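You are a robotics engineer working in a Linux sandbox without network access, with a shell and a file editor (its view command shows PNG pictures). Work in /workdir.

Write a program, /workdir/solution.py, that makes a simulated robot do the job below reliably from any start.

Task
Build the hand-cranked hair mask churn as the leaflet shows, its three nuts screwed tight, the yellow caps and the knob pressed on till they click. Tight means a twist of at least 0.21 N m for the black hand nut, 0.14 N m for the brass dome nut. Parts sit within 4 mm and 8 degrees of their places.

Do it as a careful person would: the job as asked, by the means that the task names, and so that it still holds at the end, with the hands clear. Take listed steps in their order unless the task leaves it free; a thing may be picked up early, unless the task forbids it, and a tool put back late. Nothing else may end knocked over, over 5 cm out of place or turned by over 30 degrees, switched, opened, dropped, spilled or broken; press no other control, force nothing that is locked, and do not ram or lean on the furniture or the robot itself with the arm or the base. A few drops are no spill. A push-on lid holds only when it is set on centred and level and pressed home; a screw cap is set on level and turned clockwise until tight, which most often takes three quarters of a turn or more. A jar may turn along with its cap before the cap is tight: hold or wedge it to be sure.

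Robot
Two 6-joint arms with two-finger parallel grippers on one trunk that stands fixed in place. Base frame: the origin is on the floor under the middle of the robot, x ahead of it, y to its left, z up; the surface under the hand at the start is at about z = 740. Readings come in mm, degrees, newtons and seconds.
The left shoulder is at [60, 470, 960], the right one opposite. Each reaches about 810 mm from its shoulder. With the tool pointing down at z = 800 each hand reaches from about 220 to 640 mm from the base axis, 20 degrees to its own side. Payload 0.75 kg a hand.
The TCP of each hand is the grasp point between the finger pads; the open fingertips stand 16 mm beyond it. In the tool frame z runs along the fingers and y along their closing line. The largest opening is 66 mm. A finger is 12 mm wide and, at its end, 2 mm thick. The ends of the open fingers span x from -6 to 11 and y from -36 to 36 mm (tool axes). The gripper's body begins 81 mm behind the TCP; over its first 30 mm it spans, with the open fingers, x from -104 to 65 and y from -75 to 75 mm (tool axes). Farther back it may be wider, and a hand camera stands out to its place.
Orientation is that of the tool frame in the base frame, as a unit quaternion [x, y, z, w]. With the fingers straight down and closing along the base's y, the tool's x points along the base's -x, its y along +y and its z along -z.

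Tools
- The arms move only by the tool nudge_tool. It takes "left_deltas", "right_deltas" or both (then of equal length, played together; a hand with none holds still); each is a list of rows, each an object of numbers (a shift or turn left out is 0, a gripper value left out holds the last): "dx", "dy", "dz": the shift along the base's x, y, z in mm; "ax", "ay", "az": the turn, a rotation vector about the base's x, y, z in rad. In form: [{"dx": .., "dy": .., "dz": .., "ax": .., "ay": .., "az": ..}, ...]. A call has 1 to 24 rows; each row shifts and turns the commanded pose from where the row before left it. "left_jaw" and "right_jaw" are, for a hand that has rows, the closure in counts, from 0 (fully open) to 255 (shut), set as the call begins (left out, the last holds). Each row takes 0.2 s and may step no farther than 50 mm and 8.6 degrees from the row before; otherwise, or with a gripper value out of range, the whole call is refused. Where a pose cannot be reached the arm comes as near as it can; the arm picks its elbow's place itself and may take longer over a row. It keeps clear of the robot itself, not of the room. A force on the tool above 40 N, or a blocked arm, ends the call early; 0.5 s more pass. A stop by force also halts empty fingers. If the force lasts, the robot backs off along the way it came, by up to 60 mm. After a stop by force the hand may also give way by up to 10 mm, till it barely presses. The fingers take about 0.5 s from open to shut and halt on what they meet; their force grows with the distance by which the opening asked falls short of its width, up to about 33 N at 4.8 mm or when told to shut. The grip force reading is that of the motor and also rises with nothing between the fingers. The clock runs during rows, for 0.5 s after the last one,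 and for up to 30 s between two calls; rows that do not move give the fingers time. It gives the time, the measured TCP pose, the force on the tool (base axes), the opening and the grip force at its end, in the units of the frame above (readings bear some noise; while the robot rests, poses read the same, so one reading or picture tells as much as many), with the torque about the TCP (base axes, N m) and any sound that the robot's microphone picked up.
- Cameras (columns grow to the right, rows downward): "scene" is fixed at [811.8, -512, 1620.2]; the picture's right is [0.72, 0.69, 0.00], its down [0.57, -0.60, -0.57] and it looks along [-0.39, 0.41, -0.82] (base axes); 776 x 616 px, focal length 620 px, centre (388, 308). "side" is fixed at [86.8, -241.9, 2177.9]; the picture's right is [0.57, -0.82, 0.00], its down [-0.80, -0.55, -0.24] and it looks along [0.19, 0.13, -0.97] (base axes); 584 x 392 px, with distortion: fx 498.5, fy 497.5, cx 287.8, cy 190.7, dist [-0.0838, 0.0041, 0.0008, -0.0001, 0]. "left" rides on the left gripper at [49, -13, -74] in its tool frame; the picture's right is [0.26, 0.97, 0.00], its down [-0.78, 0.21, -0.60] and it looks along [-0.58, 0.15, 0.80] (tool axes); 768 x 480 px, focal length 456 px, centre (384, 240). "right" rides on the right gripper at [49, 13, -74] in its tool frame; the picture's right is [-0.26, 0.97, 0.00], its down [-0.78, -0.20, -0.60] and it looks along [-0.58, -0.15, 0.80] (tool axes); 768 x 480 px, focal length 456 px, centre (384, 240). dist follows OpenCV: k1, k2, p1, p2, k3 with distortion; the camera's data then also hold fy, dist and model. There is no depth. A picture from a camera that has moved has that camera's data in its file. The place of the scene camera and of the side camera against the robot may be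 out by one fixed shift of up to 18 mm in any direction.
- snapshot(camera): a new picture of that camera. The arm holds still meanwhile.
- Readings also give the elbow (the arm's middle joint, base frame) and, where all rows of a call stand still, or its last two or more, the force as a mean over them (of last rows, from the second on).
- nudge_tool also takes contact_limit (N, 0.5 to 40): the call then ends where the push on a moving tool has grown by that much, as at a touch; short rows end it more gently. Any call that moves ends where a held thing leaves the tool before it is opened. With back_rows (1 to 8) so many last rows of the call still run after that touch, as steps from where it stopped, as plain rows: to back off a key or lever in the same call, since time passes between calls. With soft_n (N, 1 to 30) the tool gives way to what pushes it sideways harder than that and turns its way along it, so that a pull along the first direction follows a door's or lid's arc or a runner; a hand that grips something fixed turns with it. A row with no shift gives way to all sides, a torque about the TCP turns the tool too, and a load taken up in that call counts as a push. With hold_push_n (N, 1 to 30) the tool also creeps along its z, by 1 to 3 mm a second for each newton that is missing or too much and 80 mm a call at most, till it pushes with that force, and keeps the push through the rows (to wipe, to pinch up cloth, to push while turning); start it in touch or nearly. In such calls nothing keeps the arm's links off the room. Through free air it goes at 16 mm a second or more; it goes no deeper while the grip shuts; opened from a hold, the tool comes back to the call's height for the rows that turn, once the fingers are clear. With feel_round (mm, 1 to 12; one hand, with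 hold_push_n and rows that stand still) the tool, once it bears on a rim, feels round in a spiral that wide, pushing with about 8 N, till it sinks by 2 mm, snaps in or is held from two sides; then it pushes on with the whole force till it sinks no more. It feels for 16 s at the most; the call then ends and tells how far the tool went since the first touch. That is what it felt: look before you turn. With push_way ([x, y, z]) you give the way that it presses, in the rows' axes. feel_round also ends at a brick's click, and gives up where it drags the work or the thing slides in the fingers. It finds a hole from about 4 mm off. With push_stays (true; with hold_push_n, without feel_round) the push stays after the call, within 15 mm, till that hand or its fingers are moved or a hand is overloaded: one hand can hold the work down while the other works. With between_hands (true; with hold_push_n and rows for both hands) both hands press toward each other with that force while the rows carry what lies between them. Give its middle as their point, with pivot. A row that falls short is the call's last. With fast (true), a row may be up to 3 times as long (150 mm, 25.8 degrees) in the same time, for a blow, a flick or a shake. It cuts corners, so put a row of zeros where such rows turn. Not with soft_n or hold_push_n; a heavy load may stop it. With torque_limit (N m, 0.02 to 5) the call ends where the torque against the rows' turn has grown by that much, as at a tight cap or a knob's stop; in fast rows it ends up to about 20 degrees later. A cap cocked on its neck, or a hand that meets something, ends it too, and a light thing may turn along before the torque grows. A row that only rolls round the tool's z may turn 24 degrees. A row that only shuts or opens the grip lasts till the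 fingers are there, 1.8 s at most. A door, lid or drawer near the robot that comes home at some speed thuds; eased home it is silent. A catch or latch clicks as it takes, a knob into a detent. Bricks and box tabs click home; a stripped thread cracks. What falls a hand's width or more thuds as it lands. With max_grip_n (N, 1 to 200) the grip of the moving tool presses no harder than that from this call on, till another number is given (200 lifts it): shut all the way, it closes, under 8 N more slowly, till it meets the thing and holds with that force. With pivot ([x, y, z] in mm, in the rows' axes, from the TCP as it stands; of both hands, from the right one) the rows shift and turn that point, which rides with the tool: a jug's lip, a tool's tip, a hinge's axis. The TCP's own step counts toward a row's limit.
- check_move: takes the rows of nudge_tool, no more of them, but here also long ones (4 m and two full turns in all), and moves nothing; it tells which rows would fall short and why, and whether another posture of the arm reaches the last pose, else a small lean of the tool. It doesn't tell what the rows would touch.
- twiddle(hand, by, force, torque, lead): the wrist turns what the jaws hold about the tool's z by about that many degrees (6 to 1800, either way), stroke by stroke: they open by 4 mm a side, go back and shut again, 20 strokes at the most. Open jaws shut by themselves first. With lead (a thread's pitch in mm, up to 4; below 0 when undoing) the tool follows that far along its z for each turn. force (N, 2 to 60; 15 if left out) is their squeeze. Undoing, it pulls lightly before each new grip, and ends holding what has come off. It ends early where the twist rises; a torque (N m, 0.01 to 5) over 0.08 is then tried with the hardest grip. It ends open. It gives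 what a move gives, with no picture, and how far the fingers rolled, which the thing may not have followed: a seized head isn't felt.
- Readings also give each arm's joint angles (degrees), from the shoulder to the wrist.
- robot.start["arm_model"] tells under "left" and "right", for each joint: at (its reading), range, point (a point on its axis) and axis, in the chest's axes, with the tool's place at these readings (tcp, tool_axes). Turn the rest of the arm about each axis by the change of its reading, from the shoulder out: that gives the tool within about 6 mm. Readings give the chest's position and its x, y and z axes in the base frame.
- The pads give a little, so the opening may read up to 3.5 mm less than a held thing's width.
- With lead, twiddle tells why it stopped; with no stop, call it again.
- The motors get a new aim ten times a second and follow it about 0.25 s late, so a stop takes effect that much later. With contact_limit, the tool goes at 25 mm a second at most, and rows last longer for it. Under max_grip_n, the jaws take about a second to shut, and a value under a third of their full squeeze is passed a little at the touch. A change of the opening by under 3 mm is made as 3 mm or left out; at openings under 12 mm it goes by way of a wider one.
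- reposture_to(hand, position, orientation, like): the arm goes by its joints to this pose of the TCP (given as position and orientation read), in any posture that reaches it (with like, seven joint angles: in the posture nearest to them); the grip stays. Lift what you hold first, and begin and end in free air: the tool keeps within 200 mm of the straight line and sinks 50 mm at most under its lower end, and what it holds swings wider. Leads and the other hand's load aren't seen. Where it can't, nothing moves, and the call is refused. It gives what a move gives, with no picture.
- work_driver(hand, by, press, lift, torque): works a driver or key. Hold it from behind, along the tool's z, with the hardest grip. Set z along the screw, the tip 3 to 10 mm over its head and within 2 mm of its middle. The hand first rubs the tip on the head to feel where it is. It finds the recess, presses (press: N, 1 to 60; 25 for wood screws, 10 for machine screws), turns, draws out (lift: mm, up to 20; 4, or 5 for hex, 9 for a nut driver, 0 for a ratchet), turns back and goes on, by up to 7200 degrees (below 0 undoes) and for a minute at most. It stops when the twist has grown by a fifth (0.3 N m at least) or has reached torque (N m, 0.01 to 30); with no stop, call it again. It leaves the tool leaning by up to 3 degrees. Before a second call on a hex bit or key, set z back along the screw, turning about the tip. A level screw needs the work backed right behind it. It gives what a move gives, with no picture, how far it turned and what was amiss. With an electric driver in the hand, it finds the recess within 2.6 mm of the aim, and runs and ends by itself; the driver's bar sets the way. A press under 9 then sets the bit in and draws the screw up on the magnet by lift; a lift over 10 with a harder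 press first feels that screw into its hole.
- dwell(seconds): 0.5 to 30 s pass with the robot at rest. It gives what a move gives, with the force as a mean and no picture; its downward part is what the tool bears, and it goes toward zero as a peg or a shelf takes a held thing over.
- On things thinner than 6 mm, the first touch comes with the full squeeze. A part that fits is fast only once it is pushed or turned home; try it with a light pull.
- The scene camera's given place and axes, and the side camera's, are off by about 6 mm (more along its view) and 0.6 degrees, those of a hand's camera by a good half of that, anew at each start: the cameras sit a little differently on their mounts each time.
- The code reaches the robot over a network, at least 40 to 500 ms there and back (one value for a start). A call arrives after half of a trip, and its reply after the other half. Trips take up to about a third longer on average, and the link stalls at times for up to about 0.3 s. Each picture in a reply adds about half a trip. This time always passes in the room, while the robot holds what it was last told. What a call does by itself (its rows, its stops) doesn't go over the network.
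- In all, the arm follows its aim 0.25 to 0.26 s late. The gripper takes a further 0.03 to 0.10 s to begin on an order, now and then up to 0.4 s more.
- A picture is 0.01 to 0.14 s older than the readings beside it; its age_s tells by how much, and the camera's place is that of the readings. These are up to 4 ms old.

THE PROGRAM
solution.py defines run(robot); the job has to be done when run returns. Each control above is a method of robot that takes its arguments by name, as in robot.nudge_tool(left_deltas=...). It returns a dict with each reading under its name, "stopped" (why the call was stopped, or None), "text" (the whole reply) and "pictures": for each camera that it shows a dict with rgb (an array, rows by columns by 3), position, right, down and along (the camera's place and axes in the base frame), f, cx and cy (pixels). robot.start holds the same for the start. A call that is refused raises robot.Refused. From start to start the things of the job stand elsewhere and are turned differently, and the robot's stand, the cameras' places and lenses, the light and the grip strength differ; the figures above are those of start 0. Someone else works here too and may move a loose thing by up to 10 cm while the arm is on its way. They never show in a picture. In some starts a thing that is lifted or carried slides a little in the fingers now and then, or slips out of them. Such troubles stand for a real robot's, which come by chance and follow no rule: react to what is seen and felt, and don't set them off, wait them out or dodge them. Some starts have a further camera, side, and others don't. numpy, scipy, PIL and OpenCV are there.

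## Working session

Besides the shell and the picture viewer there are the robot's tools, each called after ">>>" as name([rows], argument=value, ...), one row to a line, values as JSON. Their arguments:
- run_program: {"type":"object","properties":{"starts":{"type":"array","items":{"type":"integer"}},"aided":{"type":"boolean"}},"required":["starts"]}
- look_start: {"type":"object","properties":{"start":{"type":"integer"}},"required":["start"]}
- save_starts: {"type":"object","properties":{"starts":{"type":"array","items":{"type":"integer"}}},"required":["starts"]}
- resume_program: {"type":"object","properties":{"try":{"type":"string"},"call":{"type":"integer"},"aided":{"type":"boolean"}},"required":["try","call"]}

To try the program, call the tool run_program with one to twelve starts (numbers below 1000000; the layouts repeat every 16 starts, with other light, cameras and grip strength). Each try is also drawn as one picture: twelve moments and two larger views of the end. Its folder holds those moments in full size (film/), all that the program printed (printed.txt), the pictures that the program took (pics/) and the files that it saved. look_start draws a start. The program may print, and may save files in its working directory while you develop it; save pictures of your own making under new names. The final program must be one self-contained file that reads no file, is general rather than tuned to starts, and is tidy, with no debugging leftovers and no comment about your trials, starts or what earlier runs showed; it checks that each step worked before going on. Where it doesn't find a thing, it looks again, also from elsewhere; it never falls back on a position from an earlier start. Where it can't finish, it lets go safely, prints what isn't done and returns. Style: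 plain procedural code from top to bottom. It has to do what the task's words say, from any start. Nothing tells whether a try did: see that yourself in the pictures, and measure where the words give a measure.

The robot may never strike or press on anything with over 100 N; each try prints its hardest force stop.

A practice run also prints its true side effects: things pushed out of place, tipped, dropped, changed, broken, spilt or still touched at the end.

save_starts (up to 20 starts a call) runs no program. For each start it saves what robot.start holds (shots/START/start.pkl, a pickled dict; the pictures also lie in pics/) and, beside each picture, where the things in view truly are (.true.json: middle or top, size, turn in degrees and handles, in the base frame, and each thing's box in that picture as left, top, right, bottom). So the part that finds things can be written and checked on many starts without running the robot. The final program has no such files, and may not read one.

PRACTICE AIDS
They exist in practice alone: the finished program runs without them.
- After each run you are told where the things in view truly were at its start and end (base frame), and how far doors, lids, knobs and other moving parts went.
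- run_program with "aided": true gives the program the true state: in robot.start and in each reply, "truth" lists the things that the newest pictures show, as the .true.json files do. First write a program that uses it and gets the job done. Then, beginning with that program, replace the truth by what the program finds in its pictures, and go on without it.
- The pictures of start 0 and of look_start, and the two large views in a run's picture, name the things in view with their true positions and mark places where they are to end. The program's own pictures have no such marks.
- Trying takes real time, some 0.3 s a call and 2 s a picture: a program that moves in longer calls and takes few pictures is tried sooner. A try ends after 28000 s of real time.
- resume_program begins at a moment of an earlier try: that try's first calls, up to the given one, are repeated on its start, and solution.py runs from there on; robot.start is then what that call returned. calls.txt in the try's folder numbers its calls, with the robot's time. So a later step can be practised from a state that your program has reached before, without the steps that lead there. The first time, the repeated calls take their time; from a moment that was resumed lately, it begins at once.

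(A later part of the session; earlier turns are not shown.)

View /tmp/sc0.png

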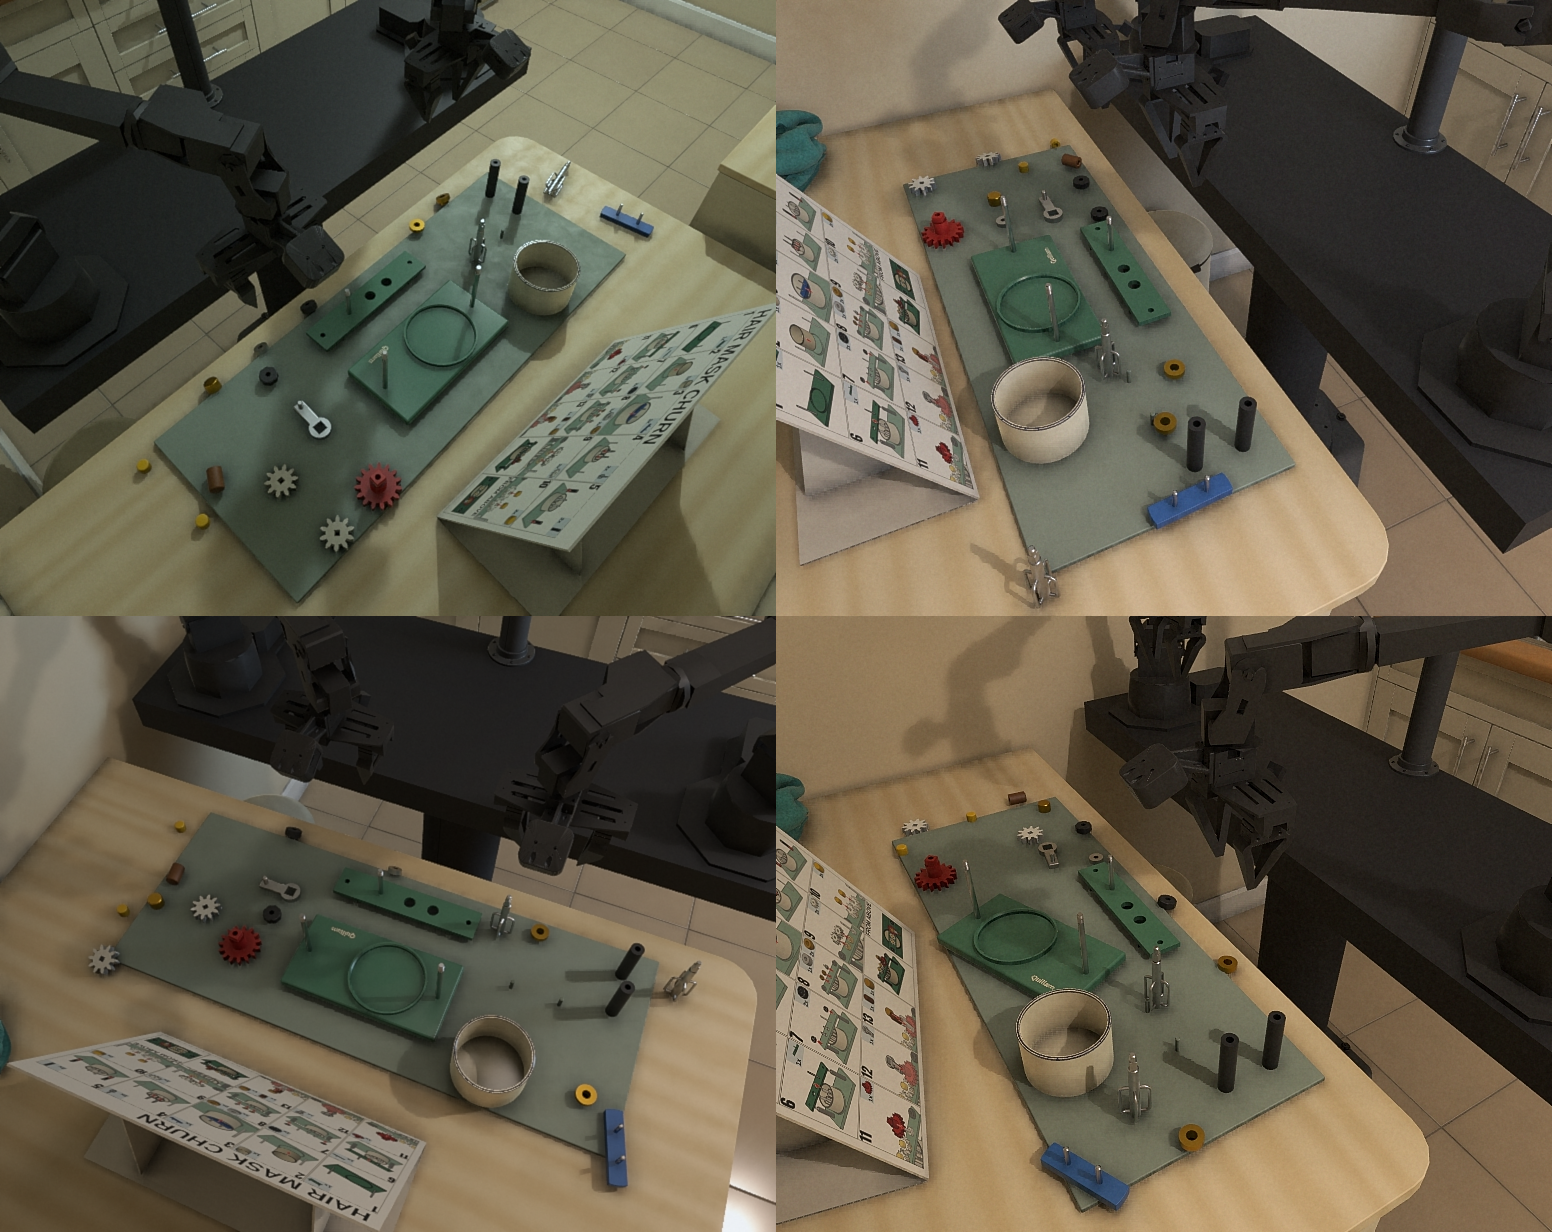

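View /tmp/sc1.png

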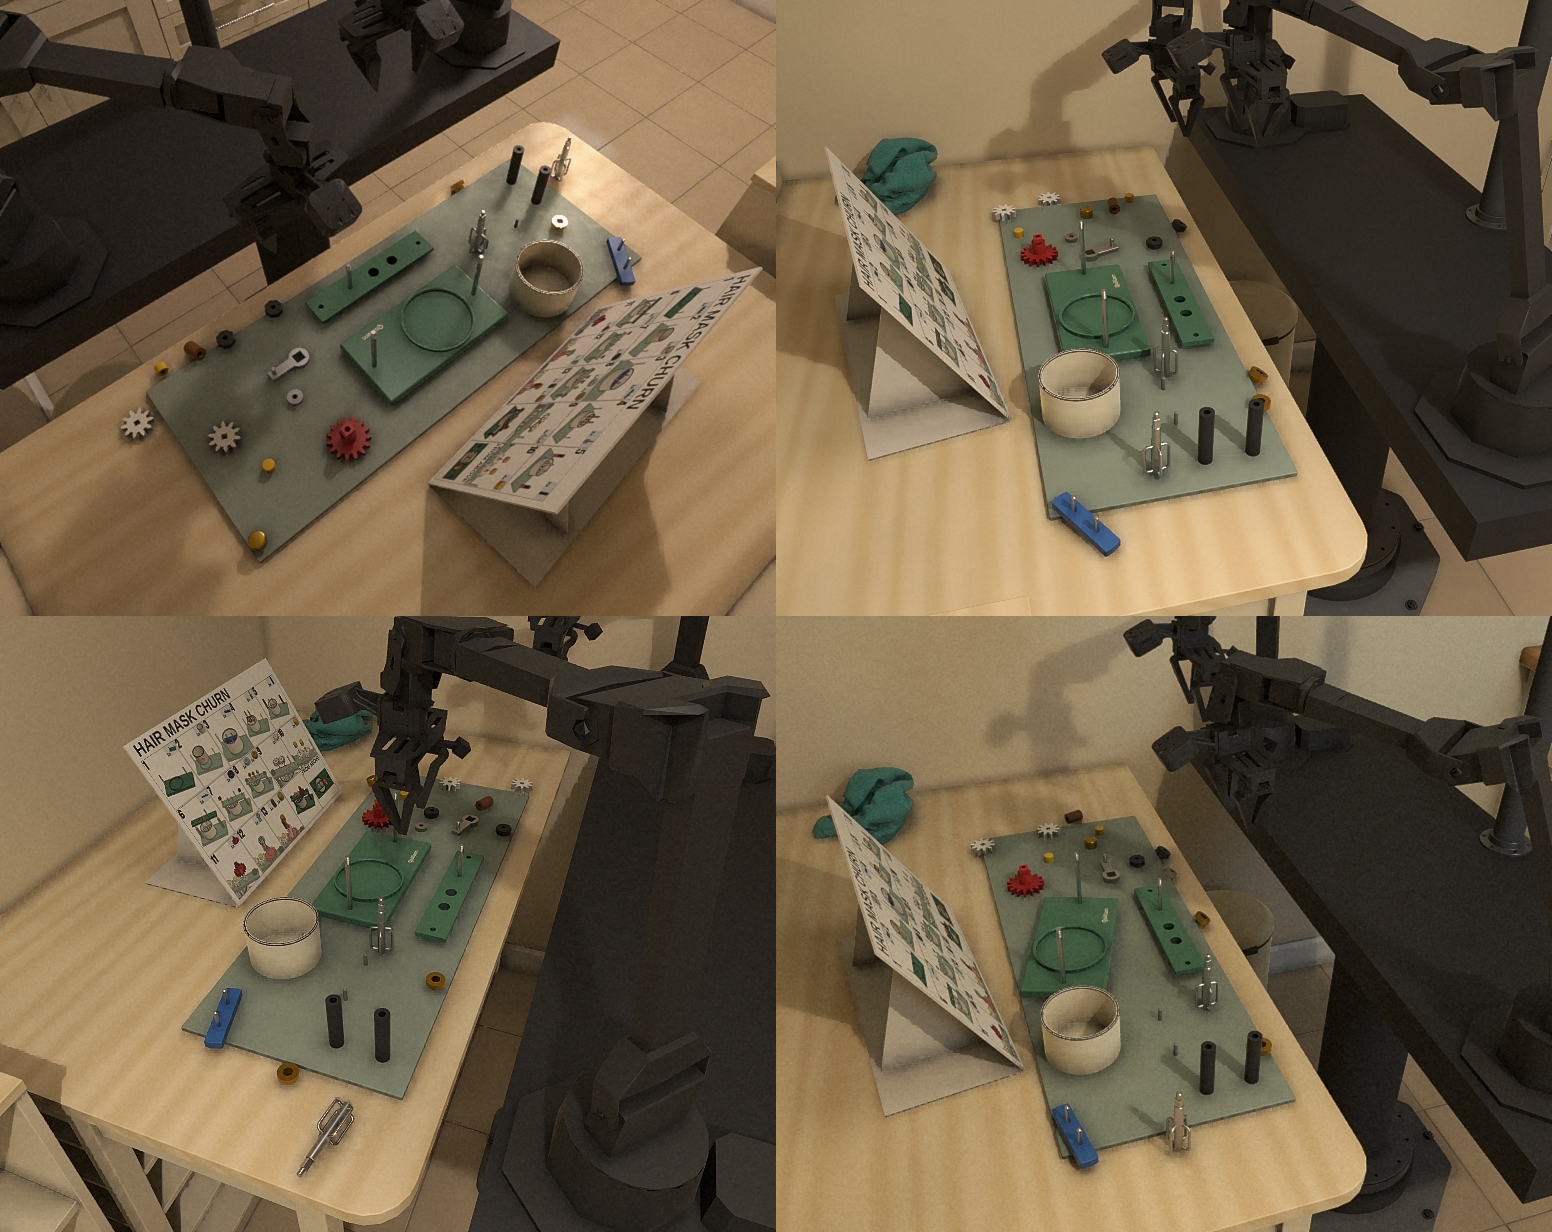

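View /tmp/sc2.png

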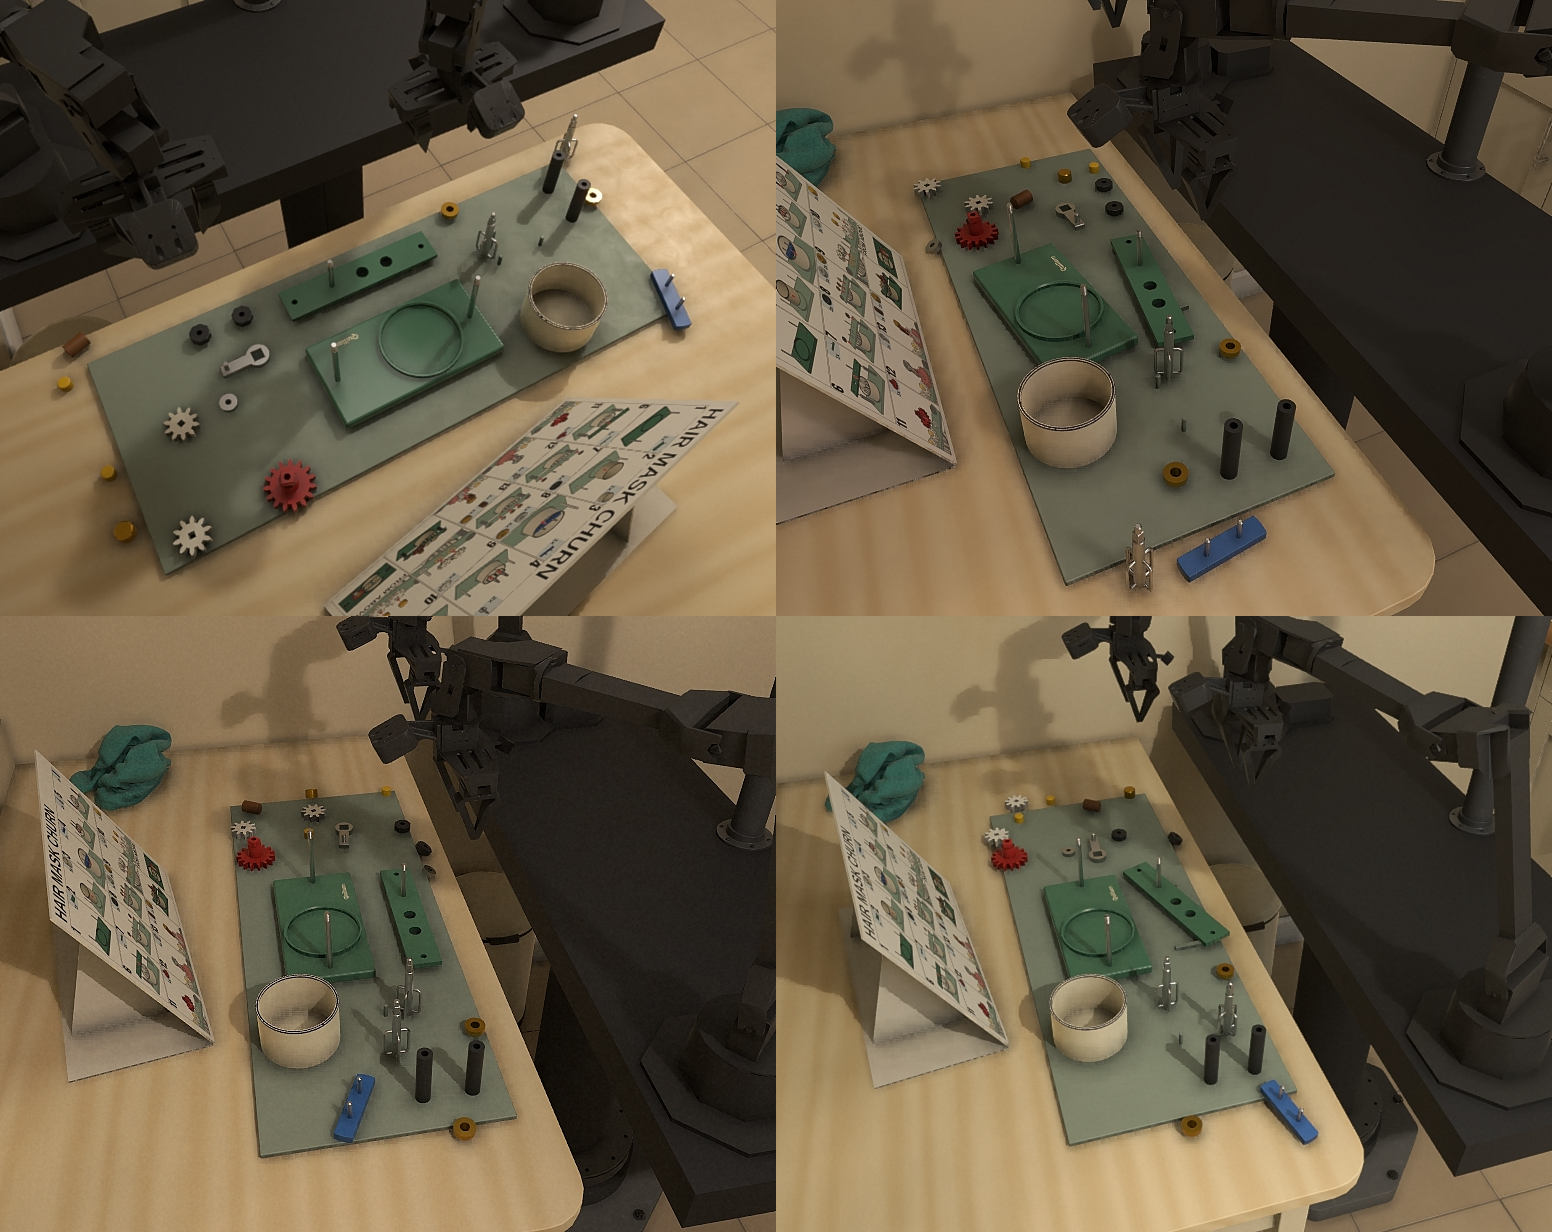

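View /tmp/sc3.png

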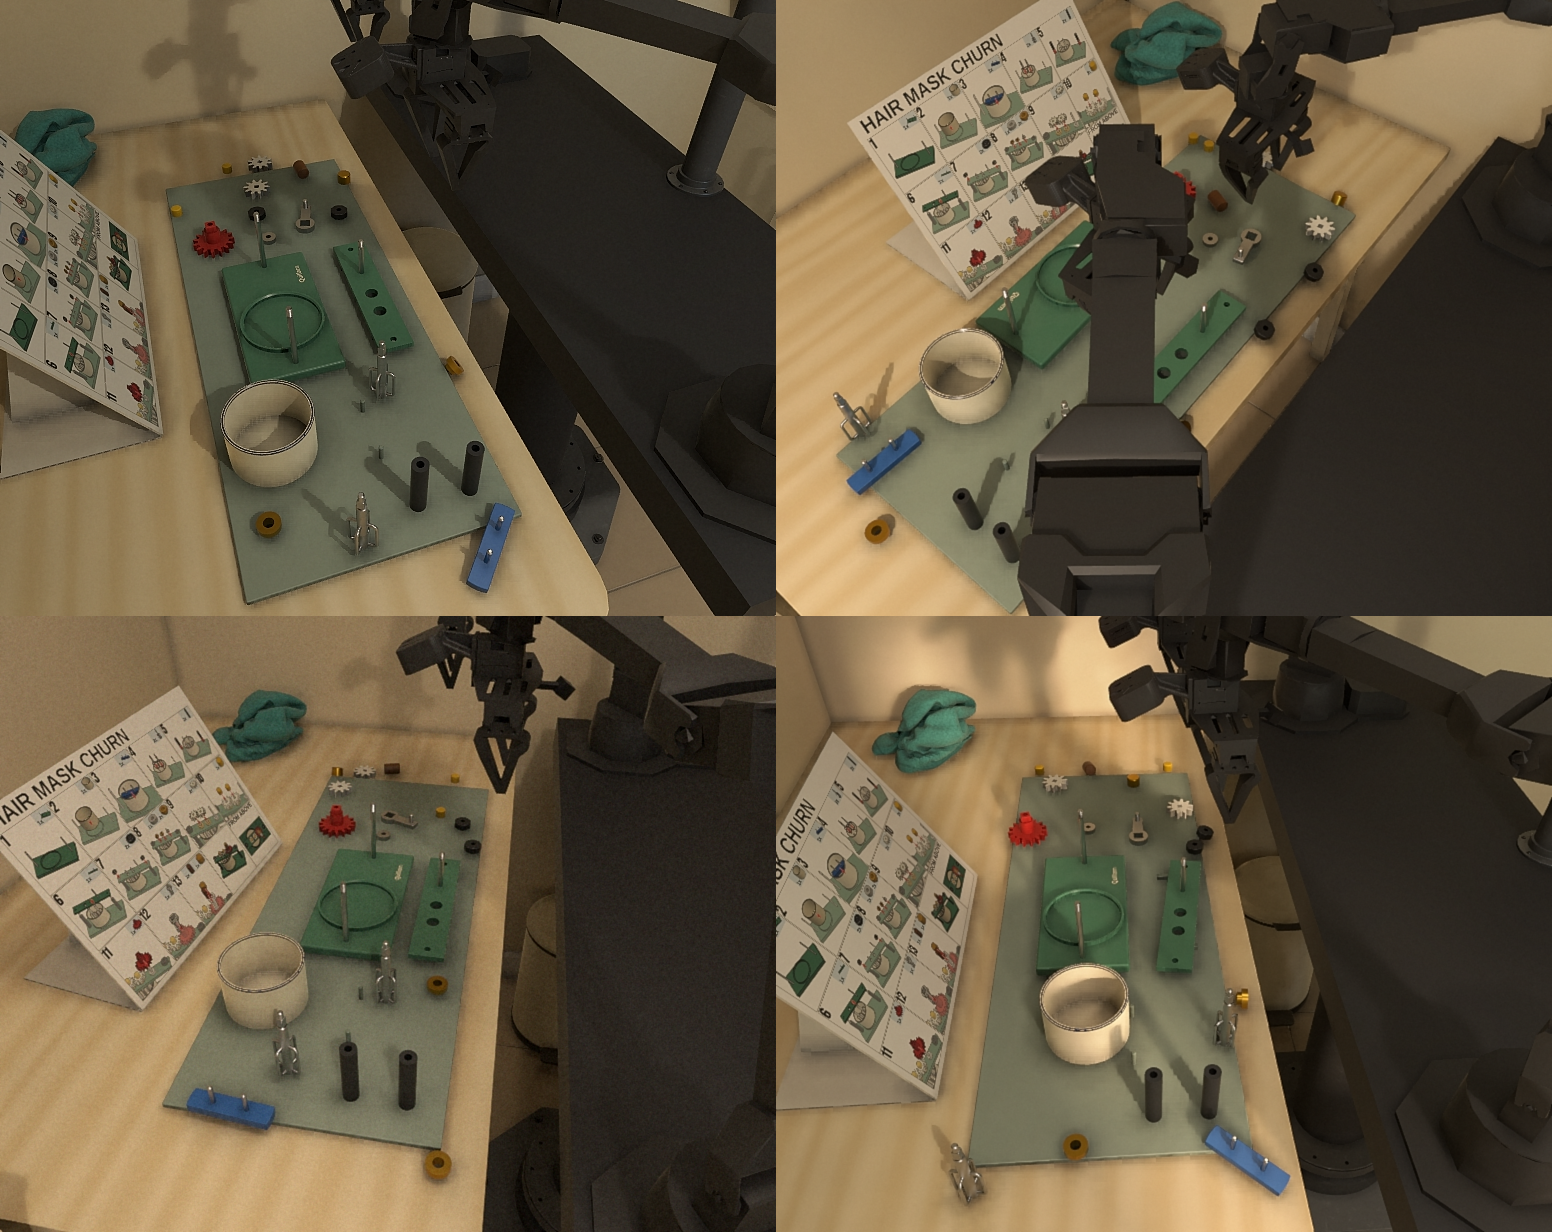

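```bash
mkdir -p /workdir/dev; cd /workdir; cat > solution.py <<'EOF'
import numpy as np, time, os, pickle
from scipy.spatial.transform import Rotation as Rot

def run(robot):
    print(os.getcwd(), os.cpu_count())
    S = dict(robot.start)
    print([k for k in S])
    cmd = {h: (np.array(S[h+'_position']), Rot.from_quat(S[h+'_orientation'])) for h in ('left','right')}
    def go(h, p, R, **kw):
        p0, R0 = cmd[h]
        d = np.array(p) - p0
        rv = (R*R0.inv()).as_rotvec()
        n = int(max(1, np.ceil(np.linalg.norm(d)/30), np.ceil(np.degrees(np.linalg.norm(rv))/8)))
        rows = [dict(dx=d[0]/n, dy=d[1]/n, dz=d[2]/n, ax=rv[0]/n, ay=rv[1]/n, az=rv[2]/n)]*n
        t=time.time()
        r = robot.nudge_tool(**{h+'_deltas': rows}, **kw)
        cmd[h] = (np.array(p,float), R)
        print('go', h, p, time.time()-t, r['pictures'].keys() if r.get('pictures') else None)
        print(r['text'])
        return r
    D = Rot.from_quat([0,1,0,0])
    go('left', [400, 250, 1044], D)
    R = Rot.from_rotvec([0,-np.radians(20),0])*D
    for y in (-190,-90,10):
        for (x,z) in ((640,960),(660,880)):
            go('right', [x, y, z], R)
            t=time.time()
            r = robot.snapshot(camera='right')
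            print('snap', time.time()-t, r['text'], [k for k in r])
            if 'truth' in r: print(r['truth'])
EOF
```

```text
(no output)
```

>>> run_program(starts=[0], aided=true)

```text
start 0: the program ran to its end; ended at 17 s after 13 calls; force stops 0; side effects: none; picture: runs/002_start0/film.png
truly, at the start (base frame, mm): churn base middle [493.0, -90.0, 808.0], turned -90.0 degrees; enamel pot middle [550.0, 132.0, 783.0], turned -90.0 degrees; pivot bar middle [575.0, 382.0, 760.0], turned -171.0 degrees; wire paddle middle [428.0, 110.0, 800.0], turned -90.0 degrees; black sleeve middle [408.0, 260.0, 789.0], turned -90.0 degrees; brass bush middle [301.0, 92.0, 755.0], turned -146.0 degrees; small gear middle [595.0, -396.0, 754.0], turned 134.0 degrees; wire paddle middle [417.0, 388.0, 753.0], turned -169.0 degrees; black sleeve middle [343.0, 260.0, 789.0], turned -90.0 degrees; brass bush middle [288.0, 185.0, 751.0], turned -28.0 degrees; small gear middle [486.0, -400.0, 754.0], turned -90.0 degrees; green bridge middle [353.0, -90.0, 791.0], turned -90.0 degrees; steel collar middle [291.0, -276.0, 749.0], turned 91.0 degrees; big gear middle [590.0, -311.0, 770.0], turned 84.0 degrees; crank arm middle [446.0, -306.0, 761.0], turned 177.0 degrees; yellow shaft cap middle [447.0, -510.0, 747.0], turned -101.0 degrees
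truly, at the end (base frame, mm): churn base middle [493.0, -90.0, 808.0], turned -90.0 degrees; enamel pot middle [550.0, 132.0, 783.0], turned -90.0 degrees; pivot bar middle [575.0, 382.0, 760.0], turned -171.0 degrees; wire paddle middle [428.0, 110.0, 800.0], turned -90.0 degrees; black sleeve middle [408.0, 260.0, 789.0], turned -90.0 degrees; brass bush middle [301.0, 92.0, 755.0], turned -146.0 degrees; small gear middle [595.0, -396.0, 754.0], turned 134.0 degrees; wire paddle middle [417.0, 388.0, 753.0], turned -169.0 degrees; black sleeve middle [343.0, 260.0, 789.0], turned -90.0 degrees; brass bush middle [288.0, 185.0, 751.0], turned -28.0 degrees; small gear middle [486.0, -400.0, 754.0], turned -90.0 degrees; green bridge middle [353.0, -90.0, 791.0], turned -90.0 degrees; steel collar middle [291.0, -276.0, 749.0], turned 91.0 degrees; big gear middle [590.0, -311.0, 770.0], turned 84.0 degrees; crank arm middle [446.0, -306.0, 761.0], turned 177.0 degrees; yellow shaft cap middle [447.0, -510.0, 747.0], turned -101.0 degrees
low a turn about the tool's z of: [140.0, -200.0]
chest position: [-0.1, -0.0, 960.1]
chest axes: [[1.0, 0.0, 0.0], [0.0, 1.0, 0.0], [0.0, 0.0, 1.0]]
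snap 0.7745959758758545 taken ['stopped', 'text', 'taken', 'truth', 'pictures']
[{'name': 'churn base', 'centre': [493.0, -90.0, 808.0], 'size': [250.0, 130.0, 120.0], 'yaw': -90.0, 'tilt': 0, 'foot_top_z': [748.0, 868.0]}, {'name': 'enamel pot', 'centre': [550.0, 132.0, 783.0], 'size': [108.0, 108.0, 70.0], 'yaw': -90.0, 'tilt': 0, 'foot_top_z': [748.0, 818.0]}, {'name': 'pivot bar', 'centre': [575.0, 382.0, 760.0], 'size': [99.0, 24.0, 40.0], 'yaw': -171.0, 'tilt': 0, 'foot_top_z': [740.0, 780.0]}, {'name': 'wire paddle', 'centre': [428.0, 110.0, 800.0], 'size': [37.0, 37.0, 103.0], 'yaw': -90.0, 'tilt': 0, 'foot_top_z': [748.0, 851.0]}, {'name': 'black sleeve', 'centre': [408.0, 260.0, 789.0], 'size': [20.0, 19.0, 82.0], 'yaw': -90.0, 'tilt': 0, 'foot_top_z': [748.0, 830.0]}, {'name': 'brass bush', 'centre': [301.0, 92.0, 755.0], 'size': [28.0, 27.0, 15.0], 'yaw': -146.0, 'tilt': 0, 'foot_top_z': [748.0, 763.0]}, {'name': 'small gear', 'centre': [595.0, -396.0, 754.0], 'size': [47.0, 45.0, 12.0], 'yaw': 134.0, 'tilt': 0, 'foot_top_z': [748.0, 760.0]}, {'name': 'wire paddle', 'centre': [417.0, 388.0, 753.0], 'size': [37.0, 37.0, 103.0], 'yaw': -169.0, 'tilt': 89, 'foot_top_z': [726.0, 780.0]}, {'name': 'black sleeve', 'centre': [343.0, 260.0, 789.0], 'size': [20.0, 19.0, 82.0], 'yaw': -90.0, 'tilt': 0, 'foot_top_z': [748.0, 830.0]}, {'name': 'brass bush', 'centre': [288.0, 185.0, 751.0], 'size': [28.0, 27.0, 15.0], 'yaw': -28.0, 'tilt': 33, 'foot_top_z': [735.0, 766.0]}, {'name': 'small gear', 'centre': [486.0, -400.0, 754.0], 'size': [47.0, 45.0, 12.0], 'yaw': -90.0, 'tilt': 0, 'foot_top_z': [748.0, 760.0]}, {'name': 'green bridge', 'centre': [353.0, -90.0, 791.0], 'size': [240.0, 50.0, 71.0], 'yaw': -90.0, 'tilt': 0, 'foot_top_z': [756.0, 827.0]}, {'name': 'steel collar',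 'centre': [291.0, -276.0, 749.0], 'size': [24.0, 23.0, 8.0], 'yaw': 91.0, 'tilt': 28, 'foot_top_z': [740.0, 758.0]}, {'name': 'big gear', 'centre': [590.0, -311.0, 770.0], 'size': [66.0, 67.0, 44.0], 'yaw': 84.0, 'tilt': 0, 'foot_top_z': [748.0, 792.0]}, {'name': 'crank arm', 'centre': [446.0, -306.0, 761.0], 'size': [70.0, 31.0, 26.0], 'yaw': 177.0, 'tilt': 0, 'foot_top_z': [748.0, 774.0]}, {'name': 'yellow shaft cap', 'centre': [447.0, -510.0, 747.0], 'size': [18.0, 18.0, 14.0], 'yaw': -101.0, 'tilt': 0, 'foot_top_z': [740.0, 754.0]}]
```

```bash
cd /workdir; ls -R runs | head -60; head -c 3500 runs/002_start0/printed.txt; cat runs/002_start0/calls.txt | cut -c1-300
```

```text
runs:
002_start0

runs/002_start0:
calls.txt
film
film.png
pics
printed.txt
solution.py

runs/002_start0/film:
00_0s.png
01_0s.png
02_5s.png
03_5s.png
04_5s.png
05_5s.png
06_12s.png
07_12s.png
08_12s.png
09_12s.png
10_17s.png
11_17s.png

runs/002_start0/pics:
000_left.json
000_left.png
000_right.json
000_right.png
000_scene.json
000_scene.png
000_side.json
000_side.png
004_right.json
004_right.png
006_right.json
006_right.png
008_right.json
008_right.png
011_right.json
011_right.png
013_right.json
013_right.png
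015_right.json
015_right.png
/workdir/runs/002_start0 2
['stopped', 'text', 'clock', 'left_position', 'left_orientation', 'left_contact_force', 'left_moment', 'left_width', 'left_grasp_force', 'left_joint angles', 'left_elbow', 'right_position', 'right_orientation', 'right_contact_force', 'right_moment', 'right_width', 'right_grasp_force', 'right_joint angles', 'right_elbow', 'chest position', 'chest axes', 'truth', 'pictures', 'arm_model']
go left [400, 250, 1044] 1.3307738304138184 None
clock: 2.0
left_position: [401.1, 249.3, 1041.4]
left_orientation: [-0.001, 1.0, 0.003, -0.008]
left_contact_force: [6.0, -4.5, 2.2]
left_moment: [0.13, 0.07, 0.02]
left_width: 66.0
left_grasp_force: 0.1
left_joint angles: [32.8, 9.8, 0.0, 81.0, 0.2, 90.2, 32.9]
left_elbow: [152.1, 409.9, 1245.1]
right_position: [397.3, -284.3, 1022.6]
right_orientation: [0.0, 1.0, -0.004, -0.005]
right_contact_force: [1.7, 0.7, 2.0]
right_moment: [0.0, 0.12, 0.01]
right_width: 66.0
right_grasp_force: 0.1
right_joint angles: [28.9, 5.7, 0.0, 90.0, -0.1, 85.0, 28.9]
right_elbow: [137.9, -427.1, 1252.7]
left joints allow a turn about the tool's z of: [200.0, -140.0]
chest position: [-0.1, -0.0, 960.1]
chest axes: [[1.0, 0.0, 0.0], [0.0, 1.0, 0.0], [0.0, 0.0, 1.0]]
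go right [640, -190, 960] 1.9021878242492676 None
clock: 5.0
left_position: [400.7, 249.5, 1041.3]
left_orientation: [0.0, 1.0, 0.003, -0.009]
left_contact_force: [4.8, -3.5, 1.3]
left_moment: [0.12, 0.04, 0.01]
left_width: 66.0
left_grasp_force: 0.0
left_joint angles: [32.8, 9.8, 0.0, 81.1, 0.2, 90.2, 32.8]
left_elbow: [152.0, 411.0, 1245.9]
right_position: [630.6, -191.2, 956.1]
right_orientation: [-0.004, 0.986, 0.001, 0.165]
right_contact_force: [1.8, 0.6, 0.0]
right_moment: [-0.02, 0.18, 0.0]
right_width: 66.0
right_grasp_force: 0.2
right_joint angles: [28.8, 59.7, 0.0, 13.9, -8.8, 89.6, 27.0]
right_elbow: [312.9, -331.0, 1060.0]
right hand out of reach, approached as far as the arm can: row 9 (row 9: the arm is stretched; short by 9.0 mm and 1.0 degrees)
right joints allow a turn about the tool's z of: [140.0, -200.0]
chest position: [-0.1, -0.0, 960.1]
chest axes: [[1.0, 0.0, 0.0], [0.0, 1.0, 0.0], [0.0, 0.0, 1.0]]
snap 0.783698558807373 taken ['stopped', 'text', 'taken', 'truth', 'pictures']
[{'name': 'churn base', 'centre': [493.0, -90.0, 808.0], 'size': [250.0, 130.0, 120.0], 'yaw': -90.0, 'tilt': 0, 'foot_top_z': [748.0, 868.0]}, {'name': 'enamel pot', 'centre': [550.0, 132.0, 783.0], 'size': [108.0, 108.0, 70.0], 'yaw': -90.0, 'tilt': 0, 'foot_top_z': [748.0, 818.0]}, {'name': 'pivot bar', 'centre': [575.0, 382.0, 760.0], 'size': [99.0, 24.0, 40.0], 'yaw': -171.0, 'tilt': 0, 'foot_top_z': [740.0, 780.0]}, {'name': 'wire paddle', 'centre': [428.0, 110.0, 800.0], 'size': [37.0, 37.0, 103.0], 'yaw': -90.0, 'tilt': 0, 'foot_top_z': [748.0, 851.0]}, {'name': 'black sleeve', 'centre': [408.0, 260.0, 789.0], 'size': [20.0, 19.0, 82.0], 'yaw': -90.0, 'tilt': 0, 'foot_top_z': [748.0, 830.0]}, {'name': 'brass bush', 'centre': [301.0, 92.0, 755.0], 'size': [28.0, 27.0,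 15.0], 'yaw': -146.0, 'tilt': 0, 'foot_top_z': [748.0, 763.0]}, {'name': 'small gear', 'centre': [595.0, -396.0, 754.0], 'size': [47.0, 45.0, 12.0], 'yaw': 134.0, 'tilt': 0, 'foot_top_z': [748.0, 760.0]}, {'name': 'wire paddle', 'centre': [417.0, 388.0, 753.0], 'size': [37.0, 37.0, 103.0], 'yaw': -169.0, 'tilt': 89, 'foot_top_z': [726.0, 780.0]}, {'name': 'black sleeve', 'centre': [343.0, 260.0, 789.0], 'size': [20.0, 19.0, 82.0], 'yaw': -90.0, 'tilt': 0, 'foot_top_z': [7481 2.0 s nudge_tool
2 5.0 s nudge_tool
3 5.5 s snapshot
4 7.5 s nudge_tool
5 8.0 s snapshot
6 9.5 s nudge_tool
7 10.0 s snapshot
8 11.6 s nudge_tool
9 12.1 s snapshot
10 13.6 s nudge_tool
11 14.0 s snapshot
12 15.6 s nudge_tool
13 16.1 s snapshot
```

```bash
cd /workdir; python3 -c "
from PIL import Image
W=Image.new('RGB',(768*2,480*3))
for i,n in enumerate([4,6,8,11,13,15]):
    im=Image.open(f'runs/002_start0/pics/{n:03d}_right.png').rotate(180)
    W.paste(im,((i%2)*768,(i//2)*480))
W.save('/tmp/a.png')
"
```

```text
(no output)
```

View /tmp/a.png

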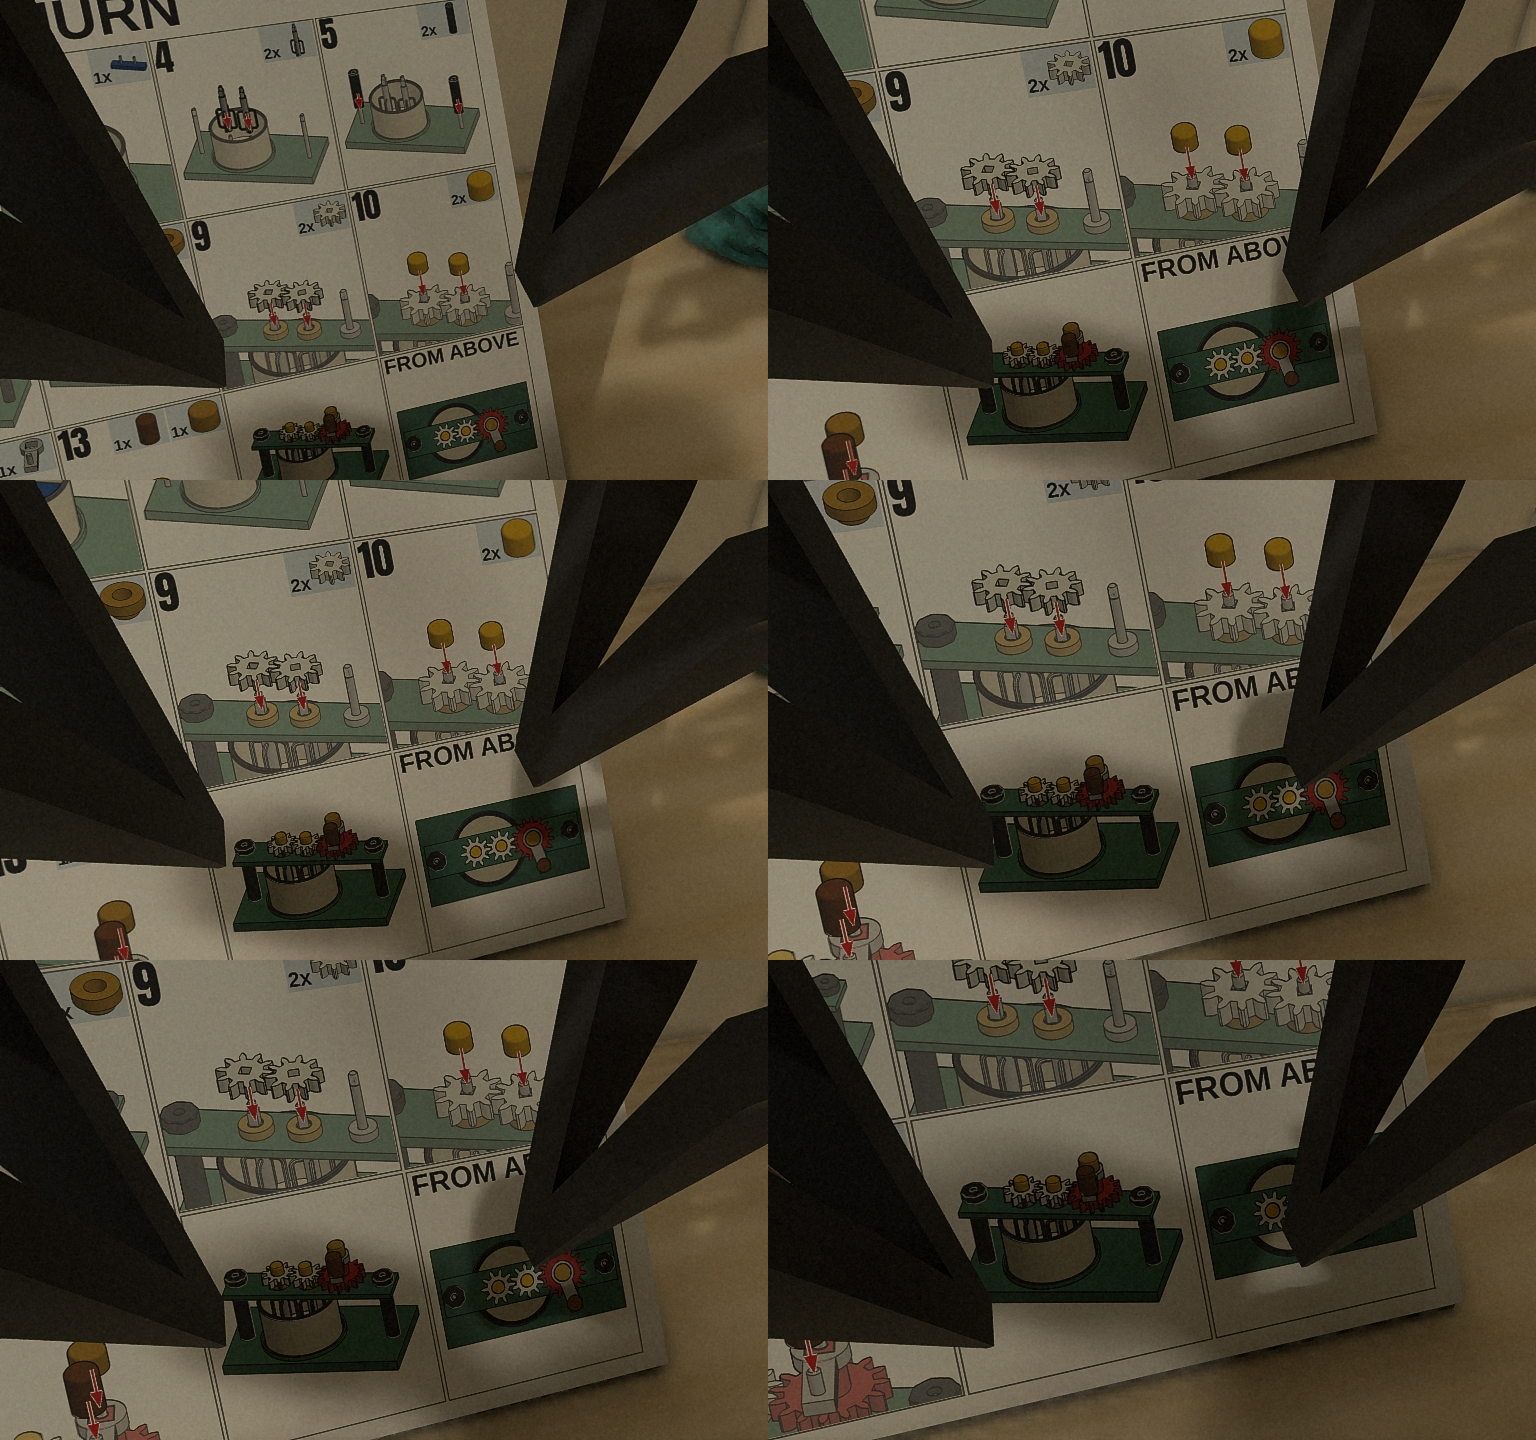

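```bash
cd /workdir; cat > solution.py <<'EOF'
import numpy as np, time, os, pickle
from scipy.spatial.transform import Rotation as Rot

def run(robot):
    S = dict(robot.start)
    cmd = {h: (np.array(S[h+'_position']), Rot.from_quat(S[h+'_orientation'])) for h in ('left','right')}
    def go(h, p, R, **kw):
        p0, R0 = cmd[h]
        d = np.array(p) - p0
        rv = (R*R0.inv()).as_rotvec()
        n = int(max(1, np.ceil(np.linalg.norm(d)/30), np.ceil(np.degrees(np.linalg.norm(rv))/8)))
        rows = [dict(dx=d[0]/n, dy=d[1]/n, dz=d[2]/n, ax=rv[0]/n, ay=rv[1]/n, az=rv[2]/n)]*n
        r = robot.nudge_tool(**{h+'_deltas': rows}, **kw)
        cmd[h] = (np.array(p,float), R)
        print('go', h, p, r[h+'_position'], r['stopped'], [l for l in r['text'].split('\n') if 'reach' in l])
        return r
    D = Rot.from_quat([0,1,0,0])
    go('right', [350, -400, 1044], D)
    R = Rot.from_rotvec([0,0,-np.radians(15)])*Rot.from_rotvec([0,-np.radians(25),0])*D
    for y in (200,120,40):
        for (x,z) in ((600,990),(600,900)):
            go('left', [x, y, z], R)
            r = robot.snapshot(camera='left')
EOF
```

```text
(no output)
```

>>> run_program(starts=[0])

```text
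start 0: the program ran to its end; ended at 18 s after 13 calls; force stops 0; side effects: none; picture: runs/003_start0/film.png
truly, at the start (base frame, mm): churn base middle [493.0, -90.0, 808.0], turned -90.0 degrees; enamel pot middle [550.0, 132.0, 783.0], turned -90.0 degrees; pivot bar middle [575.0, 382.0, 760.0], turned -171.0 degrees; wire paddle middle [428.0, 110.0, 800.0], turned -90.0 degrees; black sleeve middle [408.0, 260.0, 789.0], turned -90.0 degrees; brass bush middle [301.0, 92.0, 755.0], turned -146.0 degrees; small gear middle [595.0, -396.0, 754.0], turned 134.0 degrees; wire paddle middle [417.0, 388.0, 753.0], turned -169.0 degrees; black sleeve middle [343.0, 260.0, 789.0], turned -90.0 degrees; brass bush middle [288.0, 185.0, 751.0], turned -28.0 degrees; small gear middle [486.0, -400.0, 754.0], turned -90.0 degrees; green bridge middle [353.0, -90.0, 791.0], turned -90.0 degrees; steel collar middle [291.0, -276.0, 749.0], turned 91.0 degrees; big gear middle [590.0, -311.0, 770.0], turned 84.0 degrees; crank arm middle [446.0, -306.0, 761.0], turned 177.0 degrees; yellow shaft cap middle [447.0, -510.0, 747.0], turned -101.0 degrees
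truly, at the end (base frame, mm): churn base middle [493.0, -90.0, 808.0], turned -90.0 degrees; enamel pot middle [550.0, 132.0, 783.0], turned -90.0 degrees; pivot bar middle [575.0, 382.0, 760.0], turned -171.0 degrees; wire paddle middle [428.0, 110.0, 800.0], turned -90.0 degrees; black sleeve middle [408.0, 260.0, 789.0], turned -90.0 degrees; brass bush middle [301.0, 92.0, 755.0], turned -146.0 degrees; small gear middle [595.0, -396.0, 754.0], turned 134.0 degrees; wire paddle middle [417.0, 388.0, 753.0], turned -169.0 degrees; black sleeve middle [343.0, 260.0, 789.0], turned -90.0 degrees; brass bush middle [288.0, 185.0, 751.0], turned -28.0 degrees; small gear middle [486.0, -400.0, 754.0], turned -90.0 degrees; green bridge middle [353.0, -90.0, 791.0], turned -90.0 degrees; steel collar middle [291.0, -276.0, 749.0], turned 91.0 degrees; big gear middle [590.0, -311.0, 770.0], turned 84.0 degrees; crank arm middle [446.0, -306.0, 761.0], turned 177.0 degrees; yellow shaft cap middle [447.0, -510.0, 747.0], turned -101.0 degrees
go right [350, -400, 1044] [353.0, -398.0, 1045.1] None []
go left [600, 200, 990] [595.7, 202.7, 987.7] None []
go left [600, 200, 900] [597.2, 201.0, 904.7] None []
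go left [600, 120, 990] [599.3, 119.6, 987.7] None []
go left [600, 120, 900] [595.8, 122.5, 885.2] None []
go left [600, 40, 990] [596.1, 81.0, 944.0] None ['left hand out of reach, approached as far as the arm can: row 3 (row 3: the arm is stretched; short by 15.0 mm and 0.0 degrees)']
go left [600, 40, 900] [593.9, 83.2, 846.8] None []
```

```bash
cd /workdir; cat > dev/sheet.py <<'EOF'
import sys, glob
from PIL import Image, ImageDraw
import numpy as np
# usage: sheet.py out cols rot gain files...
out=sys.argv[1]; cols=int(sys.argv[2]); rot=int(sys.argv[3]); gain=float(sys.argv[4]); fs=sys.argv[5:]
ims=[Image.open(f).convert('RGB').rotate(rot) for f in fs]
w=max(i.width for i in ims); h=max(i.height for i in ims)
W=Image.new('RGB',(w*cols,h*((len(ims)+cols-1)//cols)))
for i,im in enumerate(ims):
    a=np.asarray(im)/255.
    im=Image.fromarray((np.clip(a**(1/gain),0,1)*255).astype('uint8'))
    ImageDraw.Draw(im).text((3,3),fs[i].split('/')[-1],fill=(255,255,0))
    W.paste(im,((i%cols)*w,(i//cols)*h))
W.save(out)
EOF
python3 dev/sheet.py /tmp/a.png 2 180 1.3 $(ls runs/003_start0/pics/0*_left.png | tail -6)
```

```text
(no output)
```

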